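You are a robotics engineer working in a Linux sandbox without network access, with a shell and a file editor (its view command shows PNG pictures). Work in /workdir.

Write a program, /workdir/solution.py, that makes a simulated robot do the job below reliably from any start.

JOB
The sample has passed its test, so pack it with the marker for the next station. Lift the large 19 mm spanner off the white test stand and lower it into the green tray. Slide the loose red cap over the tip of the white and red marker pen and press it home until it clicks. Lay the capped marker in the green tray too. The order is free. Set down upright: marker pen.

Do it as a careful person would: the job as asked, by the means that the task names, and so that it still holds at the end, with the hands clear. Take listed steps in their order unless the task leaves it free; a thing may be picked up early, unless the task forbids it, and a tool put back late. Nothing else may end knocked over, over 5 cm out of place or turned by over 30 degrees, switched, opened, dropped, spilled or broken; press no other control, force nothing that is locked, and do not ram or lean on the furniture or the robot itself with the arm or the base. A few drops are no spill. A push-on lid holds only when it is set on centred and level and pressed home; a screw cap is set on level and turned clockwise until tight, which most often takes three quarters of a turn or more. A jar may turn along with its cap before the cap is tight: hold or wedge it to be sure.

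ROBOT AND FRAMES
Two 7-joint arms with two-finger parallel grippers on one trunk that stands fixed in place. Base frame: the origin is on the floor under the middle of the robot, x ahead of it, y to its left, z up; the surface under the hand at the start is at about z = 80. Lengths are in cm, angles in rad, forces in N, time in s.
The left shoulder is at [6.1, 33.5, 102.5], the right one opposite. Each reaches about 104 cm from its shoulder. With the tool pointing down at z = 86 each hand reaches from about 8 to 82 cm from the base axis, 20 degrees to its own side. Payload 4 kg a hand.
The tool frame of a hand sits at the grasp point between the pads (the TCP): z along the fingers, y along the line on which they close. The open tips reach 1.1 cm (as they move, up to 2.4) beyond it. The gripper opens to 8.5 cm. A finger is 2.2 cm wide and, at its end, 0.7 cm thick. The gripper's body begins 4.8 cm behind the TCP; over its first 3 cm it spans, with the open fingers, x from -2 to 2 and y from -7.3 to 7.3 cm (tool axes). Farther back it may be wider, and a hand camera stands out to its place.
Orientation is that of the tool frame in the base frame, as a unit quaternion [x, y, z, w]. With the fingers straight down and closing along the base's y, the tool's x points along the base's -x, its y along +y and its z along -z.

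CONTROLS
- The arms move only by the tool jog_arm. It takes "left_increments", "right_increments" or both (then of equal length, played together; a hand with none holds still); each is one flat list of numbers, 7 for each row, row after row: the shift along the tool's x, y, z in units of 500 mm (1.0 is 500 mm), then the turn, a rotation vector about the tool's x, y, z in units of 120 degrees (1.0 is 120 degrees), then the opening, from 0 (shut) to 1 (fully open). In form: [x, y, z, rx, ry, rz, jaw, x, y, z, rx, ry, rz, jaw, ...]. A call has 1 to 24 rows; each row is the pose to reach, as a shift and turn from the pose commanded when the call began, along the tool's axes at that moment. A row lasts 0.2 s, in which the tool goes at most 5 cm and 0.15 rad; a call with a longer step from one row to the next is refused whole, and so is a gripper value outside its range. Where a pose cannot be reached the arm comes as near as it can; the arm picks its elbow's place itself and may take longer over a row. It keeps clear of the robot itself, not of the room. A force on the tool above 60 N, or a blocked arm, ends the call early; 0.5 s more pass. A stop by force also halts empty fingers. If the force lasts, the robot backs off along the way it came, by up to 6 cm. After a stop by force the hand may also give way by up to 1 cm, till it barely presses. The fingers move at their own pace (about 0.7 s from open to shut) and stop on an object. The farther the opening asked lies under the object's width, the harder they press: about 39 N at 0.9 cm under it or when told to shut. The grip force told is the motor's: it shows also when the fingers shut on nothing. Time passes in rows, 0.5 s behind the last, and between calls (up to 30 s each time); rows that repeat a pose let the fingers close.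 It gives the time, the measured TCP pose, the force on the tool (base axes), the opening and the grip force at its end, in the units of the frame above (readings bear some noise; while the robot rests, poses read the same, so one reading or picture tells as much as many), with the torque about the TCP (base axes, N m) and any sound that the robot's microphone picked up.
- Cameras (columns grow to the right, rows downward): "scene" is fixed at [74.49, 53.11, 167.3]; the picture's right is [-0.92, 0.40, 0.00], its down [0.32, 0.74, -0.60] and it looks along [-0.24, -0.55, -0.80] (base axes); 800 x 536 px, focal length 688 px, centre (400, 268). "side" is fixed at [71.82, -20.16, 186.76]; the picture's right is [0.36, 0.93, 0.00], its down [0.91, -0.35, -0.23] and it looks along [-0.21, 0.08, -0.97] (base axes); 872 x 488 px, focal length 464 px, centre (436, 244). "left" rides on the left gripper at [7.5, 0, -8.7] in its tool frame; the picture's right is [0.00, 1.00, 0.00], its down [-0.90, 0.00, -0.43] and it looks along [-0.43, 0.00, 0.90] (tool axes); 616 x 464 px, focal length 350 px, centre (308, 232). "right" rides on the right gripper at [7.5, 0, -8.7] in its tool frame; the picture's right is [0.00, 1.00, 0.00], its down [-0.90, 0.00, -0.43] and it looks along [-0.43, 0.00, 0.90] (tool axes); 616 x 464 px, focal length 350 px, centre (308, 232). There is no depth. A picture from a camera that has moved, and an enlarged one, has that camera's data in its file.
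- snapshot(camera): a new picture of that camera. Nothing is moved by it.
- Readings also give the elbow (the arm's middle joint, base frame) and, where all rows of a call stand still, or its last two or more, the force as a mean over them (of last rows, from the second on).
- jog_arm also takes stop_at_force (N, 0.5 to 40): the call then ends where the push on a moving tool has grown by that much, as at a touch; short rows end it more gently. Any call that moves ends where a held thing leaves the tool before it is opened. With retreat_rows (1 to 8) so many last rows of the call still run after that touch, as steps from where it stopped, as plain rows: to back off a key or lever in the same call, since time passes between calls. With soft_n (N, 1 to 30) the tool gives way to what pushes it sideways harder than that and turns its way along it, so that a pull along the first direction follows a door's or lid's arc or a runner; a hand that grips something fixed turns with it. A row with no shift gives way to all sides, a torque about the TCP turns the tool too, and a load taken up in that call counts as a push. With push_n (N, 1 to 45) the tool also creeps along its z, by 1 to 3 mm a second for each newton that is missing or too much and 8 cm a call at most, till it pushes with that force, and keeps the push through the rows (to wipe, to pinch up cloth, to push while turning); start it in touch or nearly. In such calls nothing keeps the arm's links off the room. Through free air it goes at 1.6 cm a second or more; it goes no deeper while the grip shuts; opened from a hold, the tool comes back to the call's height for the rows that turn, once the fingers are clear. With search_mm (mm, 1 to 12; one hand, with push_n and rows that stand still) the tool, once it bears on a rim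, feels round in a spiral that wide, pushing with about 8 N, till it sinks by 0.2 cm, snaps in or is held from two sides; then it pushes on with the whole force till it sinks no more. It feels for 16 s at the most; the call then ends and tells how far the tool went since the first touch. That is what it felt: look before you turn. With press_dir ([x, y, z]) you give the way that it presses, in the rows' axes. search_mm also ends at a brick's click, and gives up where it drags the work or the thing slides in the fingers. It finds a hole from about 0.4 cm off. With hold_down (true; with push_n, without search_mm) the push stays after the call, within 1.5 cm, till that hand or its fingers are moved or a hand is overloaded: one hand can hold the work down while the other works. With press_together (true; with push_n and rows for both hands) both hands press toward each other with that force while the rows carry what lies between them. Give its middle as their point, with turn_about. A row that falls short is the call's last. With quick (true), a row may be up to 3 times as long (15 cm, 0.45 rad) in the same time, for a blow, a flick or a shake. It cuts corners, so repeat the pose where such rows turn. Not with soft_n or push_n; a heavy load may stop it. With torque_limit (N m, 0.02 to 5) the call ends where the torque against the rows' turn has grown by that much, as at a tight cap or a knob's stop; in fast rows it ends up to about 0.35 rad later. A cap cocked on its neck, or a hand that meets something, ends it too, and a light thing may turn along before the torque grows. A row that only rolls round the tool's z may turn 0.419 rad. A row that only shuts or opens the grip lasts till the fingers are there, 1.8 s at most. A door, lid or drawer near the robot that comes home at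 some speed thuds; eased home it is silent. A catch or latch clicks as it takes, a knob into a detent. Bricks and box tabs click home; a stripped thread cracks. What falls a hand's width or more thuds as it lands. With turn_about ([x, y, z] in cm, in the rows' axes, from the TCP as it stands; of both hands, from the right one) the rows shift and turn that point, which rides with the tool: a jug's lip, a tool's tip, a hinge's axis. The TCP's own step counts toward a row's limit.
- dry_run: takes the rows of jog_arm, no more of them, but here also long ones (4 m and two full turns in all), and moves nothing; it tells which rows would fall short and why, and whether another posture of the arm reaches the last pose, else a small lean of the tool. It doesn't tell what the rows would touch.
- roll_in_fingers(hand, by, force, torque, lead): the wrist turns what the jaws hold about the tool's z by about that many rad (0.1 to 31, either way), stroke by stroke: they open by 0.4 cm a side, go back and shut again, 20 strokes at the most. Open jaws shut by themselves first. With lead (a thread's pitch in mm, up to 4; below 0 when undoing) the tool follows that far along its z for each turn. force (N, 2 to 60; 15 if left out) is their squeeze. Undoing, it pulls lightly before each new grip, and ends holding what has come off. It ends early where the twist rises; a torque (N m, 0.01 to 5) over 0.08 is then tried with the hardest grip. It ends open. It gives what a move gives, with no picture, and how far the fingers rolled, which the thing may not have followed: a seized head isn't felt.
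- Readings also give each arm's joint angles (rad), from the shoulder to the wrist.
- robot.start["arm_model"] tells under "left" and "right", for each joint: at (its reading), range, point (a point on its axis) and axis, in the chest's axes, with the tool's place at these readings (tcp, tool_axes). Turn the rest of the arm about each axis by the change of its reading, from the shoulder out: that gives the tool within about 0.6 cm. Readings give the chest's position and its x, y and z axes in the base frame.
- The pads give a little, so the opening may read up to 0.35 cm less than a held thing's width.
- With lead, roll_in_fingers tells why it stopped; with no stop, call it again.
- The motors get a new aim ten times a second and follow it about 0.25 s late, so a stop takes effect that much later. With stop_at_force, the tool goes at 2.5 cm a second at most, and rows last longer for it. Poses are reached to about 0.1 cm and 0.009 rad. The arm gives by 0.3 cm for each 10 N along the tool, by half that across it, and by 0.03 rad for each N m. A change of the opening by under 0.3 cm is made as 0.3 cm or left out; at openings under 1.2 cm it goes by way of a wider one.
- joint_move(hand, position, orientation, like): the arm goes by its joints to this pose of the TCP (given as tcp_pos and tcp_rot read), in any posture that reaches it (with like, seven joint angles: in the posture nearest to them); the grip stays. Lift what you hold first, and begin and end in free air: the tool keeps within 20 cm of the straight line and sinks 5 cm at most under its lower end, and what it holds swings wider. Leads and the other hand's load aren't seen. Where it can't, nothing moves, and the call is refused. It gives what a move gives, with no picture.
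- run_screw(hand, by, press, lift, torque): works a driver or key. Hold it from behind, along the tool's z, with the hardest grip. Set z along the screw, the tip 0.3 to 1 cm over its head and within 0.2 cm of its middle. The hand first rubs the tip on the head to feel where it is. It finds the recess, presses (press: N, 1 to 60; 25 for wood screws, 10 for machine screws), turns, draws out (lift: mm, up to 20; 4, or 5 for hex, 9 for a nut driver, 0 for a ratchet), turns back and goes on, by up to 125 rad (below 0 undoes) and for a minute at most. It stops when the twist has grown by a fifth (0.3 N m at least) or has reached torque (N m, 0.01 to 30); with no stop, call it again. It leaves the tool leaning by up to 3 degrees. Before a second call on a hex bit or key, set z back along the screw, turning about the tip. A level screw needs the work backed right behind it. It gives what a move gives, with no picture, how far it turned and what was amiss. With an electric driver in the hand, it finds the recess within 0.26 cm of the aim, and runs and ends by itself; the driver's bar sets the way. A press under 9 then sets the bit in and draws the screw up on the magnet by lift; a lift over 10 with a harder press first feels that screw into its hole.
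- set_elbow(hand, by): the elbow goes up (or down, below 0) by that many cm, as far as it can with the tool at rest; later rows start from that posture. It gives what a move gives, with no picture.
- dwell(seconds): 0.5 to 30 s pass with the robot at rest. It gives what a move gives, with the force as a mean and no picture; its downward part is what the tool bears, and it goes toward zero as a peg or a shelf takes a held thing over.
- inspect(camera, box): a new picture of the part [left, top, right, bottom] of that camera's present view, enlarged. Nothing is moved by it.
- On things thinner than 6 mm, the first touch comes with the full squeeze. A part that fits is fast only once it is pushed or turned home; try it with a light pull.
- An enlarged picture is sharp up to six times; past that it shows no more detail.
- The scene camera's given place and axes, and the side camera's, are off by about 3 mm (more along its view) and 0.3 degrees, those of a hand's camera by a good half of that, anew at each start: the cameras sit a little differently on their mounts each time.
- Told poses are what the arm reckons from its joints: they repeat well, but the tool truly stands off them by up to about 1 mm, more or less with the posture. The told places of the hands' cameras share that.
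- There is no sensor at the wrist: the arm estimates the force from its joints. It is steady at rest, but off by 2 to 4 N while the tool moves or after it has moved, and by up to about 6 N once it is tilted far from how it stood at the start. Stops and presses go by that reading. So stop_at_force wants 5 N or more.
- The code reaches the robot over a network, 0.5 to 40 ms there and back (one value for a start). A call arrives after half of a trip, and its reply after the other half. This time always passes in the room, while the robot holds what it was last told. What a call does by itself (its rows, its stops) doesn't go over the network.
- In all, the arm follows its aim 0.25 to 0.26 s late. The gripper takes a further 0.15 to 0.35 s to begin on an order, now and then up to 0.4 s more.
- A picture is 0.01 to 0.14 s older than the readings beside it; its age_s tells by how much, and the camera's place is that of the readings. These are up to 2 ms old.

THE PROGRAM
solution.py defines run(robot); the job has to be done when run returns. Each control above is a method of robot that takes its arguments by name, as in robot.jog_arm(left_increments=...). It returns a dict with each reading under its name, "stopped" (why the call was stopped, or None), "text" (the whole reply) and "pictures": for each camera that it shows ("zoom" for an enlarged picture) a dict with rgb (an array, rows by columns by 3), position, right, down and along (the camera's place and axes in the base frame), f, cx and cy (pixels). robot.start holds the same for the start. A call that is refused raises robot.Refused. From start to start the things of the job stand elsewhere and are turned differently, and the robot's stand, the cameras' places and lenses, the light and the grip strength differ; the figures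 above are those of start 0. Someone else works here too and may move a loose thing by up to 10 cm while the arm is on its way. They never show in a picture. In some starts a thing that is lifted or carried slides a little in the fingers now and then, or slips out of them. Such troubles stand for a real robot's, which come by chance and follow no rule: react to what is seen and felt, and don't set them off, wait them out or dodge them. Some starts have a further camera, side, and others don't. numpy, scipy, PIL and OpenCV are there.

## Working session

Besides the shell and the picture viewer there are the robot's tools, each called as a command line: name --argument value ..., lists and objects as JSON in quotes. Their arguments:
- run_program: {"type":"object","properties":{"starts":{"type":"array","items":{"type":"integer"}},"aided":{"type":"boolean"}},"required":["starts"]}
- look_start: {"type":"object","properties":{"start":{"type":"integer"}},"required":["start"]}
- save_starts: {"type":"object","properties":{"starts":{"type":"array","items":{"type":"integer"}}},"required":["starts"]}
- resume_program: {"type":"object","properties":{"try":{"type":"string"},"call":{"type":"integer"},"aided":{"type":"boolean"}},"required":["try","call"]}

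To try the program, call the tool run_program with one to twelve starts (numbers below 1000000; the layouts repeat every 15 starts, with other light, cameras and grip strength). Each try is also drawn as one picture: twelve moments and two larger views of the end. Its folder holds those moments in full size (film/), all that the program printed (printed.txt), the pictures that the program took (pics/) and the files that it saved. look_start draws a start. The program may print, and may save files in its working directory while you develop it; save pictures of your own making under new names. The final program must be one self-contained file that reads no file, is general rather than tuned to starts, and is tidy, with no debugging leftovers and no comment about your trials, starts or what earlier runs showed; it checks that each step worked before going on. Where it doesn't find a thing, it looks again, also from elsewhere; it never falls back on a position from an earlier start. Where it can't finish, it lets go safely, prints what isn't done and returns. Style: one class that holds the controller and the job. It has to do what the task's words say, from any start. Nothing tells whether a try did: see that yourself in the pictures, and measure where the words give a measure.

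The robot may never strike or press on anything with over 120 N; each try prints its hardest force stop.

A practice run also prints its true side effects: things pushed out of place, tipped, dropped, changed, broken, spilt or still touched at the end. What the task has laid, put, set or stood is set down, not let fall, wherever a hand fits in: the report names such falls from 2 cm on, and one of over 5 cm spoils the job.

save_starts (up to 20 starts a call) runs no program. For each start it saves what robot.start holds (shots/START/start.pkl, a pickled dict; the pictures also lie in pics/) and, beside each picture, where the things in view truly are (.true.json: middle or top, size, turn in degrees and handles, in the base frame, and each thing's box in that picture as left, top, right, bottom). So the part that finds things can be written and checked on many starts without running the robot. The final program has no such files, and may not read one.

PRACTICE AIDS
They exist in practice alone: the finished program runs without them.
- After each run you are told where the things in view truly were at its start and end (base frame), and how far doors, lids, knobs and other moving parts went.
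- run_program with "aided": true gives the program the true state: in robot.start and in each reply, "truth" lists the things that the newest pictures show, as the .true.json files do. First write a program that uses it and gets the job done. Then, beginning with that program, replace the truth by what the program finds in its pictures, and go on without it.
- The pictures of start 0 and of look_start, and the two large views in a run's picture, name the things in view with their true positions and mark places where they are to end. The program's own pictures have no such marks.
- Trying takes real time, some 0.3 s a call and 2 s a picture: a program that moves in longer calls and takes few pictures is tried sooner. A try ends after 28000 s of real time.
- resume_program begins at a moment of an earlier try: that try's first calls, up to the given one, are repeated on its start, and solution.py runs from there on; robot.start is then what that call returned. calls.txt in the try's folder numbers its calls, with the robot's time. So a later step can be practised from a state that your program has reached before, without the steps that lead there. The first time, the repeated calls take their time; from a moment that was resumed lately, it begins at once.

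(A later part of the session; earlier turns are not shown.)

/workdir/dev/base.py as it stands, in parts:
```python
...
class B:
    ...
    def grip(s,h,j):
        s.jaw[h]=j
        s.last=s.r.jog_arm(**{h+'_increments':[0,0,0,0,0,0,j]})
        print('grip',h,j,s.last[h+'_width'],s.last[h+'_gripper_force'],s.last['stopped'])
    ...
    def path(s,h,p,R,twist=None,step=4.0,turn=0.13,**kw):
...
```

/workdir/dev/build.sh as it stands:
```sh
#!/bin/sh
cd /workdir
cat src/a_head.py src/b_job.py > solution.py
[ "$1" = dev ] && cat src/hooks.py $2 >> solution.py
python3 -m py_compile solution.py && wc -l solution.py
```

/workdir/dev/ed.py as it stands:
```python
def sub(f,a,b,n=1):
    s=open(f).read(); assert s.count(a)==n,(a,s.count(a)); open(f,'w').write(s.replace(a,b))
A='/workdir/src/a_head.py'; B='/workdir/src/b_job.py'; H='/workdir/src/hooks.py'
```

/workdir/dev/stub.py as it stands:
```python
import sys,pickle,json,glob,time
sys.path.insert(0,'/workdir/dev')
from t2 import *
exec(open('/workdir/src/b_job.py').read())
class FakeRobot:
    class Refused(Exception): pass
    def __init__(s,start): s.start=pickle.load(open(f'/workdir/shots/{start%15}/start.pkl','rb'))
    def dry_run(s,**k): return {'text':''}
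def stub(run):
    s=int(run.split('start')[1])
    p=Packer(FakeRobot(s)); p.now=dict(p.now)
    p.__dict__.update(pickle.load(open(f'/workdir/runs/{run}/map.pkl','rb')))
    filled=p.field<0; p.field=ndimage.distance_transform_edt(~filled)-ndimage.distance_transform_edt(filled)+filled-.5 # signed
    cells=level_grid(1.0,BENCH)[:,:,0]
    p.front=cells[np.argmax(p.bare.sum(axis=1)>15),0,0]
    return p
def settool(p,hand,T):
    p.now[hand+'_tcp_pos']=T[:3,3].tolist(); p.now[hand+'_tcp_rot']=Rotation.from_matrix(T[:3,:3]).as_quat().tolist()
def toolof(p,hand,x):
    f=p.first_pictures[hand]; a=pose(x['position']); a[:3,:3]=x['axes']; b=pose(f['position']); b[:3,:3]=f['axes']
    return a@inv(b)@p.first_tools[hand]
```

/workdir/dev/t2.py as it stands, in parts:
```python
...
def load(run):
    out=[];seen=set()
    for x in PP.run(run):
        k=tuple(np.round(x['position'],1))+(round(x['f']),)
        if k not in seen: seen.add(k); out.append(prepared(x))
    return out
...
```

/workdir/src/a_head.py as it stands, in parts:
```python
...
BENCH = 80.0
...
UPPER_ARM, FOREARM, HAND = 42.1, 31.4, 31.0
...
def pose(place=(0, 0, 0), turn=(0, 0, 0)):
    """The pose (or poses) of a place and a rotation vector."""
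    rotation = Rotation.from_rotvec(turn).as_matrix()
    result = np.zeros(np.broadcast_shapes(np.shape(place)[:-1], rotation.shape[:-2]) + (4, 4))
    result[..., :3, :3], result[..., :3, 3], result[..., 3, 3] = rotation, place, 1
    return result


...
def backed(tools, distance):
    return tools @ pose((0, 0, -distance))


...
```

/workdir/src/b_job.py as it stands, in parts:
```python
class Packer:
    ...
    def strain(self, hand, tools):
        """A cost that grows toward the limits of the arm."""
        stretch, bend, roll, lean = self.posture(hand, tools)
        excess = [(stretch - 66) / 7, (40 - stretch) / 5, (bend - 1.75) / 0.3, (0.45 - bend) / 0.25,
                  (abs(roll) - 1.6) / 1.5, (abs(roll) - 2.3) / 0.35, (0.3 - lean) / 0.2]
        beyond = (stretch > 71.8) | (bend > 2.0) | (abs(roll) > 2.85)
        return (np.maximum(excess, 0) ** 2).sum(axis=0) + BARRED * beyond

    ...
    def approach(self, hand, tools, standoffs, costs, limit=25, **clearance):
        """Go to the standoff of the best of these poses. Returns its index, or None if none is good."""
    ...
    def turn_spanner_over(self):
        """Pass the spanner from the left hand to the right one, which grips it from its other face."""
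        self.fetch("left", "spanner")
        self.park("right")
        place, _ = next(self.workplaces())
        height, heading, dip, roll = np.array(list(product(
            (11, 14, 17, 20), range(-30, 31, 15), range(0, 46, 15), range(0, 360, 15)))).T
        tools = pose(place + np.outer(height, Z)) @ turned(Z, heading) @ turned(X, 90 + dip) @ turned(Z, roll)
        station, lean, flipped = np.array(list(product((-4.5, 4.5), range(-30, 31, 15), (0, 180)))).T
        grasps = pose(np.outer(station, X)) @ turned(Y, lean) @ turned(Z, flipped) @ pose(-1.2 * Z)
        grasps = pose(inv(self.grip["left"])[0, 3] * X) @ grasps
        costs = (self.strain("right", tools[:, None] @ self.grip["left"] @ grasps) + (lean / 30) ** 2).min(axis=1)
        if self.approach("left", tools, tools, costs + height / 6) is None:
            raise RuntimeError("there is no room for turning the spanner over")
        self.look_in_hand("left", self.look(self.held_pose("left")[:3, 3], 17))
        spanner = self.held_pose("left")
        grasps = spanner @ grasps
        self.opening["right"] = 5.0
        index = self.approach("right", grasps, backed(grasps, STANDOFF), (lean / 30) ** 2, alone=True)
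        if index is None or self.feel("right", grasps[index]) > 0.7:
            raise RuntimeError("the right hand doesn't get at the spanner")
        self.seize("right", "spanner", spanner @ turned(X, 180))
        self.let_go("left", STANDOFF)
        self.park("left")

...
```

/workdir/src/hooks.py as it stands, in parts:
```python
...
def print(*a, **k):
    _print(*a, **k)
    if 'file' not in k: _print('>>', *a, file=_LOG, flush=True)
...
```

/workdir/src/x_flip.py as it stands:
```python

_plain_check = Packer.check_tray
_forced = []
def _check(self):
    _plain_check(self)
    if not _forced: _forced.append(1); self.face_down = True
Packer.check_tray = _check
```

```bash
cd /workdir; for s in 41 50; do echo == $s; sed 's/ cpu.*//' runs/021_start$s/log.txt | cut -c1-200 | awk '/check_tray/{f=1} f' | awk '/pick left spanner True/{g=1} g' | head -8; done; echo == 46; grep -n "blocked" -B7 -A5 runs/021_start46/log.txt | cut -c1-220; grep -c dry runs/021_start46/log.txt; grep "seize\|check_tray" runs/021_start46/log.txt | cut -c1-150 | tail -12
```

```text
== 41
#131 203s pick left spanner True grip (-0.06 0.00 2.02 h0.0 e0.2) w 1.57
#136 212s look_in_hand left True grip (0.41 0.00 2.55 h-0.0 e4.1) at (55.34 -9.56 90.55 h-13.1 e27.6) [0.16, 0.19, 0.15] true ([55.1, -9.4, 90.4], -10.0, 74, 136)
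>> Setback: the right hand doesn't get at the spanner.
#140 219s look_in_hand left True grip (-0.56 0.00 2.72 h0.0 e2.2) at (48.02 -14.08 83.82 h-90.0 e2.1) [0.16, 0.14, 0.14] true ([48.0, -14.7, 84.2], -90.0, 3, 140)
   #143 jog left ['stop_at_force'] [48.0, -15.39, 84.55] F [-2.9, 0.0, -1.4] w 1.57 
   #144 jog left ['stop_at_force'] [47.98, -15.49, 82.91] F [-2.3, -0.3, -1.1] w 1.57 stopped in row 15 (left hand): touch
   #145 jog left ['stop_at_force'] [48.0, -15.5, 82.9] F [-3.0, -0.3, 0.7] w 1.57 stopped in row 5 (left hand): touch
#148 232s put left tray=False True tray(50.82 14.52 80.00 h2.6 e0.0) pen(60.10 21.11 86.30 h-132.2 e90.0) spanner(48.00 -15.00 80.50 h-90.0 e0.0)
== 50
#121 197s pick left spanner True grip (-0.01 0.00 2.01 h0.0 e0.1) w 1.57
#126 205s look_in_hand left True grip (0.41 0.00 2.18 h0.0 e2.5) at (55.74 -9.15 90.21 h-9.4 e-29.6) [0.32, 0.32, 0.32] true ([55.8, -9.0, 90.3], -7.0, 75, 126)
   #130 jog right ['stop_at_force'] [53.08, -20.97, 86.91] F [-1.4, -1.6, -1.1] w 5.0 stopped in row 2 (right hand): touch
>> Setback: the right hand doesn't get at the spanner.
#136 227s look_in_hand left True grip (0.58 0.00 2.13 h-0.0 e3.4) at (53.97 -13.11 84.03 h-75.2 e-0.7) [0.25, 0.27, 0.27] true ([54.0, -12.9, 84.2], -75.0, 2, 136)
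   #139 jog left ['stop_at_force'] [53.8, -12.32, 83.88] F [0.6, -1.8, -0.7] w 1.57 
   #140 jog left ['stop_at_force'] [53.75, -12.28, 82.49] F [0.3, -0.4, -1.0] w 1.57 stopped in row 13 (left hand): touch
   #141 jog left ['stop_at_force'] [53.87, -12.37, 82.5] F [-0.5, -1.0, 0.5] w 1.57 stopped in row 4 (left hand): touch
== 46
219-#370 425s search spanner (68.87 46.35 80.90 h-41.8 e0.0) [0.34] n1 true ([68.9, 46.4, 80.9], -42.0, 0, 370) cpu 0.1
220-#372 427s search spanner (69.14 46.12 80.90 h-41.5 e0.0) [0.32] n1 true ([68.9, 46.4, 80.9], -42.0, 0, 372) cpu 0.1
221-#372 427s close_in left spanner tool (69.14 46.12 82.85 h138.5 e0.0) z [ 0.  0. -1.] in thing [-0.   -0.    1.95] crowd 0.00 cpu 0.4
222-   #374 jog left ['stop_at_force'] [69.14, 46.22, 82.83] F [0.8, 1.4, 0.9] w 4.0 
223-#376 433s seize left spanner (69.14 46.12 80.90 h-41.5 e0.0) z [ 0.  0. -1.] F [0.4, 1.2, 0.7] w 1.56 cpu 0.0
224-#377 434s pick left spanner True grip (0.08 0.00 1.98 h180.0 e-0.1) w 1.56 cpu 1.2
225-#381 444s look_in_hand left True grip (-0.75 0.00 2.21 h180.0 e2.2) at (60.98 -2.34 90.98 h-31.7 e42.4) [0.37, 0.38, 0.38] true ([60.1, -2.1, 90.1], -30.0, 75, 381) cpu 0.3
226:   #383 jog right [] [56.96, -13.51, 87.48] F [1.2, 2.8, 1.8] w 4.99 the right forearm leant on something, up to 20 N | stopped in row 15 (right hand): the arm was blocked (forearm on something outside)
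227-   #384 jog right [] [56.94, -15.82, 94.07] F [1.0, 3.9, -0.3] w 4.99 the right forearm leant on something, up to 8 N
228:>> Setback: the right arm didn't get there (stopped in row 15 (right hand): the arm was blocked (forearm on something outside); the commanded pose is now the measured one).
229-   #386 jog left [] [60.94, 0.27, 94.27] F [0.1, 0.2, 1.9] w 0.0 stopped in row 4 (left hand): the held thing left the tool
230->> Setback: the spanner slipped out of the left hand.
231-#398 469s search spanner (61.49 -5.36 80.50 h-28.5 e0.0) [0.39, 0.13, 0.04, 0.1, 0.1, 0.1, 0.1] n3 true ([61.6, -5.4, 80.5], -29.0, 0, 398) cpu 3.2
232-#403 482s search spanner (61.52 -5.20 80.50 h-28.7 e0.0) [0.28] n1 true ([61.6, -5.4, 80.5], -29.0, 0, 403) cpu 0.1
233-#405 484s search spanner (61.35 -5.04 80.50 h-28.4 e0.0) [0.22] n1 true ([61.6, -5.4, 80.5], -29.0, 0, 405) cpu 0.1
121
#25 48s seize left cap (60.76 -6.94 82.20 h0.0 e90.0) z [-0.07 -0.25 -0.97] F [-1.3, -0.2, -0.2] w 2.03 cpu 0.0
#37 66s seize right marker (66.90 3.21 80.90 h-0.0 e0.0) z [ 0.17  0.   -0.99] F [1.6, 0.6, 1.9] w 1.77 cpu 0.0
#59 95s seize right marker (61.13 -0.67 80.90 h29.7 e0.0) z [ 0.08  0.05 -1.  ] F [-0.4, -0.2, 0.2] w 1.77 cpu 0.0
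#81 121s seize right marker (59.17 -2.00 80.90 h39.6 e0.0) z [-0. -0. -1.] F [0.8, -0.4, 2.3] w 1.77 cpu 0.0
#103 149s seize right marker (62.85 -5.56 80.90 h58.6 e0.0) z [-0.  0. -1.] F [1.5, 0.1, 2.9] w 1.77 cpu 0.0
#162 192s seize left cap (52.95 -12.49 80.90 h40.6 e0.0) z [ 0.03 -0.16 -0.99] F [-0.5, 0.0, 0.5] w 2.03 cpu 0.0
#251 314s seize right spanner (83.16 -18.11 85.65 h-82.4 e0.0) z [ 0.4   0.06 -0.91] F [1.4, 1.0, 1.9] w 1.69 cpu 0.0
#326 375s seize left spanner (58.25 -0.71 80.50 h-91.1 e0.0) z [-0.    0.09 -1.  ] F [0.4, 0.9, -0.2] w 1.56 cpu 0.0
#355 419s check_tray face down False cpu 0.7
#376 433s seize left spanner (69.14 46.12 80.90 h-41.5 e0.0) z [ 0.  0. -1.] F [0.4, 1.2, 0.7] w 1.56 cpu 0.0
#409 490s seize left spanner (61.35 -5.04 80.50 h-28.4 e0.0) z [ 0.07 -0.04 -1.  ] F [2.7, -0.3, 0.1] w 1.56 cpu 0.0
#444 534s check_tray face down False cpu 0.8
```

```bash
cd /workdir; sed 's/ cpu.*//' runs/021_start46/log.txt | grep -v 'stop_at_force\|sight_joint' | awk '/ dry /{n++; if(n<2) print substr($0,1,150); next} {if(n>1) print "     ... " n " dry"; n=0; print substr($0,1,150)}' | sed -n '28,84p'
```

```text
#72 109s search marker (59.11 -1.92 80.90 h39.8 e0.0) [0.47, 0.23, 0.12, 0.13] n3 true ([59.3, -2.0, 80.9], -50.0, 90, 72)
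#75 114s search marker (59.12 -1.97 80.90 h39.7 e0.0) [0.41] n1 true ([59.3, -2.0, 80.9], -50.0, 90, 75)
#77 116s search marker (59.17 -2.00 80.90 h39.6 e0.0) [0.34] n1 true ([59.3, -2.0, 80.9], -50.0, 90, 77)
#77 116s close_in right marker tool (59.56 -1.68 82.45 h39.6 e0.0) z [ 0. -0. -1.] in thing [0.5  0.   1.55] crowd 0.00
#81 121s seize right marker (59.17 -2.00 80.90 h39.6 e0.0) z [-0. -0. -1.] F [0.8, -0.4, 2.3] w 1.77
#82 123s pick right marker True grip (-0.63 0.00 1.54 h-0.0 e-0.1) w 1.77
#82 123s meeting (61.64 -2.37 87.28 h105.0 e35.0) right z [-0.15  0.55 -0.82] left z [-0.04 -0.83 -0.55]
   #84 jog right [] [60.71, -2.19, 87.99] F [-0.7, 0.2, 0.9] w 0.0 stopped in row 9 (right hand): the held thing left the tool
>> Setback: the marker slipped out of the right hand.
#94 137s search marker (62.81 -5.40 80.90 h58.8 e0.0) [0.45, 0.23, 0.11, 0.45] n3 true ([63.0, -5.5, 80.9], -31.0, 90, 94)
#97 142s search marker (62.82 -5.55 80.90 h58.6 e0.0) [0.41] n1 true ([63.0, -5.5, 80.9], -31.0, 90, 97)
#99 144s search marker (62.85 -5.56 80.90 h58.6 e0.0) [0.34] n1 true ([63.0, -5.5, 80.9], -31.0, 90, 99)
#99 144s close_in right marker tool (63.11 -5.13 82.45 h58.6 e0.0) z [ 0. -0. -1.] in thing [ 0.5  -0.    1.55] crowd 0.00
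#103 149s seize right marker (62.85 -5.56 80.90 h58.6 e0.0) z [-0.  0. -1.] F [1.5, 0.1, 2.9] w 1.77
#104 151s pick right marker True grip (-0.49 0.00 1.52 h-0.0 e0.1) w 1.77
#104 151s meeting (61.00 -7.46 87.28 h90.0 e35.0) right z [ 0.    0.57 -0.82] left z [-0.25 -0.79 -0.55]
#107 156s look_in_hand right True grip (-0.53 0.00 1.54 h0.0 e0.2) at (61.01 -7.47 87.30 h89.9 e34.8) [0.35, 0.35, 0.31] true ([61.0, -7.4, 87.4], -71
   #109 jog left [] [61.35, 4.09, 95.32] F [-1.1, 0.2, 1.1] w 0.0 heard: thud | stopped in row 19 (left hand): the held thing left the tool
>> Setback: the cap slipped out of the left hand.
#120 173s search cap (53.03 -12.38 80.90 h41.0 e0.0) [0.6, 0.6, 0.6, 0.6] n3 true ([53.1, -12.5, 80.8], 130.0, 90, 120)
   #123 dry left hand would fall short: (row 11: joint 7 at its end (1 is at the shoulder); short by 1.0 cm and 0.052 rad; another posture of 
     ... 8 dry
#133 180s search cap (53.24 -12.30 80.90 h41.3 e0.0) [0.54] n1 true ([53.1, -12.5, 80.8], 130.0, 90, 133)
   hollow 0.08 [-17. -10.  20.]
#133 180s find_mouth (53.24 -12.30 80.90 h41.3 e0.0) true ([53.1, -12.5, 80.8], 130.0, 90, 133)
   #134 dry left hand would fall short: (row 4: joint 7 at its end (1 is at the shoulder); short by 0.5 cm and 0.087 rad; another posture of t
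     ... 20 dry
#156 185s search cap (52.95 -12.45 80.90 h41.3 e0.0) [0.53] n1 true ([53.1, -12.5, 80.8], 130.0, 90, 156)
#158 187s search cap (52.95 -12.49 80.90 h40.6 e0.0) [0.56] n1 true ([53.1, -12.5, 80.8], 130.0, 90, 158)
#158 187s close_in left cap tool (53.36 -11.80 82.73 h39.9 e-5.0) z [ 0.02 -0.16 -0.99] in thing [0.76 0.26 1.83] crowd 0.00
#162 192s seize left cap (52.95 -12.49 80.90 h40.6 e0.0) z [ 0.03 -0.16 -0.99] F [-0.5, 0.0, 0.5] w 2.03
#163 194s pick left cap True grip (-0.55 0.00 1.90 h-0.0 e-5.0) w 2.03
#163 194s meeting (59.59 -7.44 85.97 h60.0 e20.0) right z [-0.28  0.51 -0.81] left z [ 0.79 -0.35 -0.5 ]
#168 204s look_in_hand right True grip (-0.54 0.00 1.58 h0.0 e0.6) at (59.58 -7.47 85.94 h60.2 e19.8) [0.39, 0.39, 0.36] true ([59.7, -7.4, 86.0], -53
   #179 jog left ['push_n', 'press_dir'] [60.57, -3.4, 88.05] F [8.0, 12.7, 6.1] w 2.03 heard: snap
#182 221s look_in_hand left True grip (-5.41 0.00 1.90 h0.0 e-2.5) at (58.03 -9.13 85.08 h54.2 e19.1) [0.38, 0.38, 0.38] true ([58.4, -9.4, 84.9], -54
#184 225s cap_marker 
   #185 dry left hand would fall short: (row 14: joint 6, 7 at its end (1 is at the shoulder); short by 0.8 cm and 0.087 rad; another posture 
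     ... 4 dry
#196 242s look_in_hand left True grip (-5.38 0.00 2.19 h-0.0 e-4.4) at (60.60 54.64 94.83 h-86.4 e88.1) [0.25, 0.25, 0.24] true ([60.7, 54.8, 94.8], 1
#196 242s search tray (72.93 48.23 80.00 h79.7 e0.0) [0.1, 0.19, 0.19, 0.19, 0.19] n2 true ([69.2, 46.3, 83.0], -10.0, 0, 196)
   #207 dry right hand would fall short: (row 3: the arm would meet the other arm; short by 1.4 cm and 0.052 rad; no clear posture reaches the
     ... 8 dry
#214 261s search tray (69.05 46.34 80.00 h170.1 e0.0) [0.2, 0.21, 0.22, 0.2] n2 true ([69.2, 46.3, 83.0], -10.0, 0, 206)
#220 268s look_in_hand left True grip (-5.43 0.00 2.27 h-0.0 e-5.0) at (79.69 50.85 94.72 h-102.1 e89.4) [0.3, 0.3, 0.3] true ([79.8, 50.9, 94.7], -14
#220 268s search tray (69.05 46.35 80.00 h169.8 e0.0) [0.22] n2 true ([69.2, 46.3, 83.0], -10.0, 0, 220)
#229 283s search pen (79.68 51.03 86.30 h65.1 e90.0) [0.49] n2 true ([79.9, 51.0, 86.3], -14.0, 0, 229)
#229 283s put left tray=True True spanner(83.29 -17.73 85.65 h-82.5 e0.0) tray(69.05 46.34 80.00 h170.1 e0.0) pen(79.68 51.03 86.30 h65.1 e90.0)
   #230 dry right hand would fall short: (row 4: the arm would meet the other arm; short by 1.2 cm and 0.0 rad; no clear posture reaches the l
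     ... 3 dry
#236 298s pick left spanner False 
   #239 dry right hand would fall short: (row 17: joint 1 at its end (1 is at the shoulder); short by 2.9 cm and 0.0 rad; another posture of t
     ... 4 dry
#245 306s search spanner (83.10 -18.09 85.65 h-82.3 e0.0) [0.31] n1 true ([83.2, -17.9, 85.6], -82.0, 0, 245)
#247 308s search spanner (83.16 -18.11 85.65 h-82.4 e0.0) [0.25] n1 true ([83.2, -17.9, 85.6], -82.0, 0, 247)
#247 308s close_in right spanner tool (82.10 -14.22 86.85 h97.6 e0.0) z [ 0.4   0.05 -0.91] in thing [-4.   -0.53  1.2 ] crowd 0.40
#251 314s seize right spanner (83.16 -18.11 85.65 h-82.4 e0.0) z [ 0.4   0.06 -0.91] F [1.4, 1.0, 1.9] w 1.69
```

```bash
cd /workdir/dev; cat > /tmp/t.py <<'E'
import sys,pickle; sys.path.insert(0,'/workdir/dev')
from stub import *
def calls(run):
    f=open(f'/workdir/runs/{run}/calls.pkl','rb')
    try:
        while True: yield pickle.load(f)
    except EOFError: pass
for run,sel in (('021_start46',(188,197,221,383)),('021_start50',(130,))):
  for n,name,kw,r in calls(run):
    if name=='joint_move': print(n,name,kw['hand'],r[kw['hand']+'_joint angles'],r['stopped'])
    if name=='jog_arm' and n in sel:
        h='left' if 'left_increments' in kw else 'right'
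        T=pose(r[h+'_tcp_pos'],Rotation.from_quat(r[h+'_tcp_rot']).as_rotvec())
        print(n,h,T[:3,3],'z',np.round(T[:3,2],2),'x',np.round(T[:3,0],2),'wrist',np.round(backed(T,31)[:3,3]),'elbow',r[h+'_elbow'],r[h+'_joint angles'])
E
python3 /tmp/t.py
```

```text
202 joint_move right [0.126, 0.332, -0.038, 1.407, 0.009, 1.407, -0.162] None
282 joint_move right [0.155, 0.33, 0.002, 1.412, -0.002, 1.401, -0.152] None
383 right [ 56.96 -13.51  87.48] z [0.1  0.99 0.1 ] x [ 0.67 -0.14  0.73] wrist [ 54. -44.  84.] elbow [41.11, -54.4, 111.3] [-0.532, 1.368, -0.489, 1.562, -1.152, 1.307, 2.0]
130 right [ 53.08 -20.97  86.91] z [0.5  0.86 0.08] x [-0.74  0.38  0.55] wrist [ 37. -48.  84.] elbow [22.29, -71.51, 98.01] [-1.15, 1.689, -0.97, 2.032, -1.112, 0.548, -2.196]
```

```bash
cd /workdir/dev; python3 - <<'E'
from ed import *
sub(B,'''        """A cost that grows toward the limits of the arm."""''','''        """A cost that grows toward the limits of the arm, and as its wrist comes near the bench."""''')
sub(B,'''(abs(roll) - 2.3) / 0.35, (0.3 - lean) / 0.2]
''','''(abs(roll) - 2.3) / 0.35, (0.3 - lean) / 0.2,
                  (BENCH + 15 - backed(tools, HAND)[..., 2, 3]) / 3]
''')
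sub(B,"(11, 14, 17, 20), range(-30, 31, 15), range(0, 46, 15), range(0, 360, 15))","(13, 16, 19, 22), range(-30, 31, 15), range(0, 31, 10), range(0, 360, 15))")
sub(B,"product((-4.5, 4.5), range(-30, 31, 15), (0, 180))","product((-4.5, 4.5), range(-40, 41, 10), (0, 180))")
sub(B,'''        costs = (self.strain("right", tools[:, None] @ self.grip["left"] @ grasps) + (lean / 30) ** 2).min(axis=1)
        if self.approach("left", tools, tools, costs + height / 6) is None:
''','''        taking = tools[:, None] @ self.grip["left"] @ grasps
        costs = (2 * self.strain("right", taking) + 4 * (1 + taking[..., 2, 2]) + (lean / 30) ** 2).min(axis=1)
        if self.approach("left", tools, tools, costs + height / 6 - dip / 15) is None:
''')
E
cd ..; dev/build.sh dev src/x_flip.py
```

```text
1501 solution.py
```

run_program --starts '[43,50,52]' --aided true

```text
start 43: the program ran to its end; ended at 508 s after 304 calls; force stops 0; side effects: none; picture: runs/022_start43/film.png
truly, at the start (base frame, cm): spanner middle [83.2, -27.9, 85.6], turned -82.0 degrees; pass tray top [71.0, 32.5, 80.4], turned 160.0 degrees; marker pen middle [66.9, -6.9, 80.9], turned -90.0 degrees; bottle cap middle [70.2, -33.0, 88.8], turned -123.0 degrees; bottle cap middle [69.7, -38.0, 88.8], turned -98.0 degrees; marker cap middle [60.9, -17.0, 82.2], turned -90.0 degrees; pass tray middle [71.0, 32.5, 83.0], turned 160.0 degrees; stop key middle [78.7, 5.0, 87.9], slid to -0.0 (shut 0.0, open 0.2); nickel electrolyte bottle middle [70.2, -33.0, 84.7], turned -123.0 degrees; chrome electrolyte bottle middle [69.7, -38.0, 84.7], turned -98.0 degrees; save key middle [78.4, 5.0, 85.7], slid to -0.0 (shut 0.0, open 0.2); left tilt foot middle [78.4, 15.5, 81.9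], turned to -0.0 degrees (shut 0.0, open 95.0); list key middle [78.5, 1.3, 87.9], slid to -0.0 (shut 0.0, open 0.2); start key middle [78.3, 3.1, 85.7], slid to -0.0 (shut 0.0, open 0.2); mode key middle [78.3, 1.3, 85.7], slid to -0.0 (shut 0.0, open 0.2); water beaker middle [69.0, -43.4, 83.1], turned -138.0 degrees
truly, at the end (base frame, cm): spanner middle [71.1, 32.5, 80.9], turned 12.0 degrees; pass tray top [71.1, 32.5, 80.4], turned 160.0 degrees; marker pen middle [64.0, 42.3, 86.3], turned -93.0 degrees; marker cap middle [64.1, 42.3, 91.4], turned 101.0 degrees; bottle cap middle [69.7, -38.0, 88.8], turned -98.0 degrees; bottle cap middle [70.2, -33.0, 88.8], turned -123.0 degrees; chrome electrolyte bottle middle [69.7, -38.0, 84.7], turned -98.0 degrees; nickel electrolyte bottle middle [70.2, -33.0, 84.7], turned -123.0 degrees; water beaker middle [69.0, -43.4, 83.1], turned -138.0 degrees; waste beaker middle [68.5, -49.6, 83.1], turned -140.0 degrees; pass tray middle [71.1, 32.5, 83.0], turned 160.0 degrees; test cell middle [86.3, -30.4, 97.1], slid to -0.2 (shut -0.2, open 0.4); rubber pad middle [82.5, -28.8, 84.5], turned -90.0 degrees; test head middle [92.0, -28.7, 101.9], slid to 9.0 (shut 0.0, open 10.0); pipette plunger middle [81.0, 55.8, 81.5], slid to -0.0 (shut 0.0, open 1.5); anvil middle [62.8, -80.0, 112.9], slid to -0.0 (shut -3.0, open 3.5)
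truly, parts that move: stop key slides from 0 (shut) to 2 (open) mm: -0 at the start, -0 to -0 on the way, -0 at the end; save key slides from 0 (shut) to 2 (open) mm: -0 at the start, -0 to -0 on the way, -0 at the end; left tilt foot turns from 0 (shut) to 95 (open) degrees: -0 at the start, -0 to -0 on the way, -0 at the end; list key slides from 0 (shut) to 2 (open) mm: -0 at the start, -0 to -0 on the way, -0 at the end; start key slides from 0 (shut) to 2 (open) mm: -0 at the start, -0 to -0 on the way, -0 at the end; mode key slides from 0 (shut) to 2 (open) mm: -0 at the start, -0 to -0 on the way, -0 at the end; end point knob turns from -60 (shut) to 60 (open) degrees: 0 at the start, 0 to 0 on the way, 0 at the end; balance knob turns from -120 (shut) to 120 (open) degrees: 0 at the start, 0 to 0 on the way, 0 at the end
Setback: the left hand didn't get hold of the spanner.
Done.
calls 304 pictures 60 time 507.8

start 50: the program ran to its end; ended at 446 s after 269 calls; force stops 0; side effects: none; picture: runs/022_start50/film.png
truly, at the start (base frame, cm): spanner middle [78.2, -22.9, 85.6], turned -82.0 degrees; pass tray top [60.7, 17.7, 80.4], turned 91.0 degrees; marker pen middle [61.9, -1.9, 80.9], turned -90.0 degrees; bottle cap middle [65.2, -28.0, 88.8], turned -123.0 degrees; bottle cap middle [64.7, -33.0, 88.8], turned -98.0 degrees; pass tray middle [60.7, 17.7, 83.0], turned 91.0 degrees; nickel electrolyte bottle middle [65.2, -28.0, 84.7], turned -123.0 degrees; chrome electrolyte bottle middle [64.7, -33.0, 84.7], turned -98.0 degrees; stop key middle [73.7, 10.0, 87.9], slid to -0.0 (shut 0.0, open 0.2); marker cap middle [55.9, -12.0, 82.2], turned -90.0 degrees; list key middle [73.5, 6.3, 87.9], slid to -0.0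 (shut 0.0, open 0.2); water beaker middle [64.0, -38.4, 83.1], turned -138.0 degrees; save key middle [73.4, 10.0, 85.7], slid to -0.0 (shut 0.0, open 0.2); end point knob middle [72.5, 3.1, 86.3], turned to 0.0 degrees (shut -60.0, open 60.0); start key middle [73.3, 8.1, 85.7], slid to -0.0 (shut 0.0, open 0.2); mode key middle [73.3, 6.3, 85.7], slid to -0.0 (shut 0.0, open 0.2)
truly, at the end (base frame, cm): spanner middle [60.9, 18.0, 80.9], turned 59.0 degrees; pass tray top [60.7, 17.7, 80.4], turned 91.0 degrees; marker pen middle [54.2, 27.0, 86.3], turned -11.0 degrees; marker cap middle [54.1, 27.1, 91.4], turned -164.0 degrees; bottle cap middle [64.7, -33.0, 88.8], turned -98.0 degrees; bottle cap middle [65.2, -28.0, 88.8], turned -123.0 degrees; chrome electrolyte bottle middle [64.7, -33.0, 84.7], turned -98.0 degrees; water beaker middle [64.0, -38.4, 83.1], turned -138.0 degrees; waste beaker middle [63.5, -44.6, 83.1], turned -140.0 degrees; nickel electrolyte bottle middle [65.2, -28.0, 84.7], turned -123.0 degrees; test cell middle [81.3, -25.4, 97.1], slid to -0.2 (shut -0.2, open 0.4); test head middle [87.0, -23.7, 101.9], slid to 9.0 (shut 0.0, open 10.0); pass tray middle [60.7, 17.7, 83.0], turned 91.0 degrees; rubber pad middle [77.5, -23.8, 84.5], turned -90.0 degrees; left tilt foot middle [73.4, 20.5, 81.9], turned to -0.0 degrees (shut 0.0, open 95.0); stop key middle [73.7, 10.0, 87.9], slid to -0.0 (shut 0.0, open 0.2)
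truly, parts that move: stop key slides from 0 (shut) to 2 (open) mm: -0 at the start, -0 to -0 on the way, -0 at the end; list key slides from 0 (shut) to 2 (open) mm: -0 at the start, -0 to -0 on the way, -0 at the end; save key slides from 0 (shut) to 2 (open) mm: -0 at the start, -0 to -0 on the way, -0 at the end; end point knob turns from -60 (shut) to 60 (open) degrees: 0 at the start, 0 to 0 on the way, 0 at the end; start key slides from 0 (shut) to 2 (open) mm: -0 at the start, -0 to -0 on the way, -0 at the end; mode key slides from 0 (shut) to 2 (open) mm: -0 at the start, -0 to -0 on the way, -0 at the end; reset button slides from 0 (shut) to 2 (open) mm: -0 at the start, -0 to -0 on the way, -0 at the end; balance knob turns from -120 (shut) to 120 (open) degrees: 0 at the start, 0 to 0 on the way, 0 at the end
Done.
calls 269 pictures 56 time 446.4

start 52: the program ran to its end; ended at 590 s after 367 calls; force stops 0; side effects: none; picture: runs/022_start52/film.png
truly, at the start (base frame, cm): spanner middle [73.2, -22.9, 85.6], turned -82.0 degrees; pass tray top [62.6, 37.1, 80.4], turned -17.0 degrees; marker pen middle [56.9, -1.9, 80.9], turned -90.0 degrees; handwheel middle [52.4, -75.0, 100.9], turned to -0.0 degrees (shut -1350.0, open 1560.0); anvil middle [52.8, -75.0, 112.9], slid to -0.0 (shut -3.0, open 3.5); stop key middle [68.7, 10.0, 87.9], slid to -0.0 (shut 0.0, open 0.2); list key middle [68.5, 6.3, 87.9], slid to -0.0 (shut 0.0, open 0.2); save key middle [68.4, 10.0, 85.7], slid to -0.0 (shut 0.0, open 0.2); start key middle [68.3, 8.1, 85.7], slid to -0.0 (shut 0.0, open 0.2); end point knob middle [67.5, 3.2, 86.3], turned to 0.0 degrees (shut -60.0, open 60.0); mode key middle [68.3, 6.3, 85.7], slid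 to -0.0 (shut 0.0, open 0.2); waste beaker middle [58.5, -44.6, 83.1], turned -140.0 degrees; reset button middle [67.4, -0.7, 86.0], slid to -0.0 (shut 0.0, open 0.2); balance knob middle [67.4, -3.3, 86.5], turned to 0.0 degrees (shut -120.0, open 120.0); left tilt foot middle [68.4, 20.5, 81.9], turned to -0.0 degrees (shut 0.0, open 95.0); marker cap middle [50.9, -12.0, 82.2], turned -90.0 degrees
truly, at the end (base frame, cm): spanner middle [62.2, 36.9, 80.9], turned 15.0 degrees; pass tray top [62.6, 37.1, 80.4], turned -17.0 degrees; marker pen middle [55.1, 45.7, 86.3], turned -15.0 degrees; marker cap middle [55.0, 45.8, 91.4], turned -151.0 degrees; bottle cap middle [59.7, -33.0, 88.8], turned -98.0 degrees; bottle cap middle [60.2, -28.0, 88.8], turned -123.0 degrees; chrome electrolyte bottle middle [59.7, -33.0, 84.7], turned -98.0 degrees; test cell middle [76.3, -25.4, 97.1], slid to -0.2 (shut -0.2, open 0.4); water beaker middle [59.0, -38.3, 83.1], turned -138.0 degrees; waste beaker middle [58.5, -44.6, 83.1], turned -140.0 degrees; nickel electrolyte bottle middle [60.2, -28.0, 84.7], turned -123.0 degrees; pass tray middle [62.6, 37.1, 83.0], turned -17.0 degrees; test head middle [82.0, -23.6, 101.9], slid to 9.0 (shut 0.0, open 10.0); rubber pad middle [72.6, -23.8, 84.5], turned -90.0 degrees; left tilt foot middle [68.4, 20.5, 81.9], turned to -0.0 degrees (shut 0.0, open 95.0); anvil middle [52.8, -75.0, 112.9], slid to -0.0 (shut -3.0, open 3.5)
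truly, parts that move: handwheel turns from -1350 (shut) to 1560 (open) degrees: -0 at the start, -0 to -0 on the way, -0 at the end; anvil slides from -30 (shut) to 35 (open) mm: -0 at the start, -0 to -0 on the way, -0 at the end; stop key slides from 0 (shut) to 2 (open) mm: -0 at the start, -0 to -0 on the way, -0 at the end; list key slides from 0 (shut) to 2 (open) mm: -0 at the start, -0 to -0 on the way, -0 at the end; save key slides from 0 (shut) to 2 (open) mm: -0 at the start, -0 to -0 on the way, -0 at the end; start key slides from 0 (shut) to 2 (open) mm: -0 at the start, -0 to -0 on the way, -0 at the end; end point knob turns from -60 (shut) to 60 (open) degrees: 0 at the start, 0 to 0 on the way, 0 at the end; mode key slides from 0 (shut) to 2 (open) mm: -0 at the start, -0 to -0 on the way, -0 at the end
Setback: the spanner slipped out of the right hand.
Setback: the spanner slipped out of the left hand.
Setback: the spanner slipped out of the left hand.
Setback: the spanner slipped out of the left hand.
Setback: the spanner slipped out of the left hand.
Done.
calls 367 pictures 77 time 590.3
```

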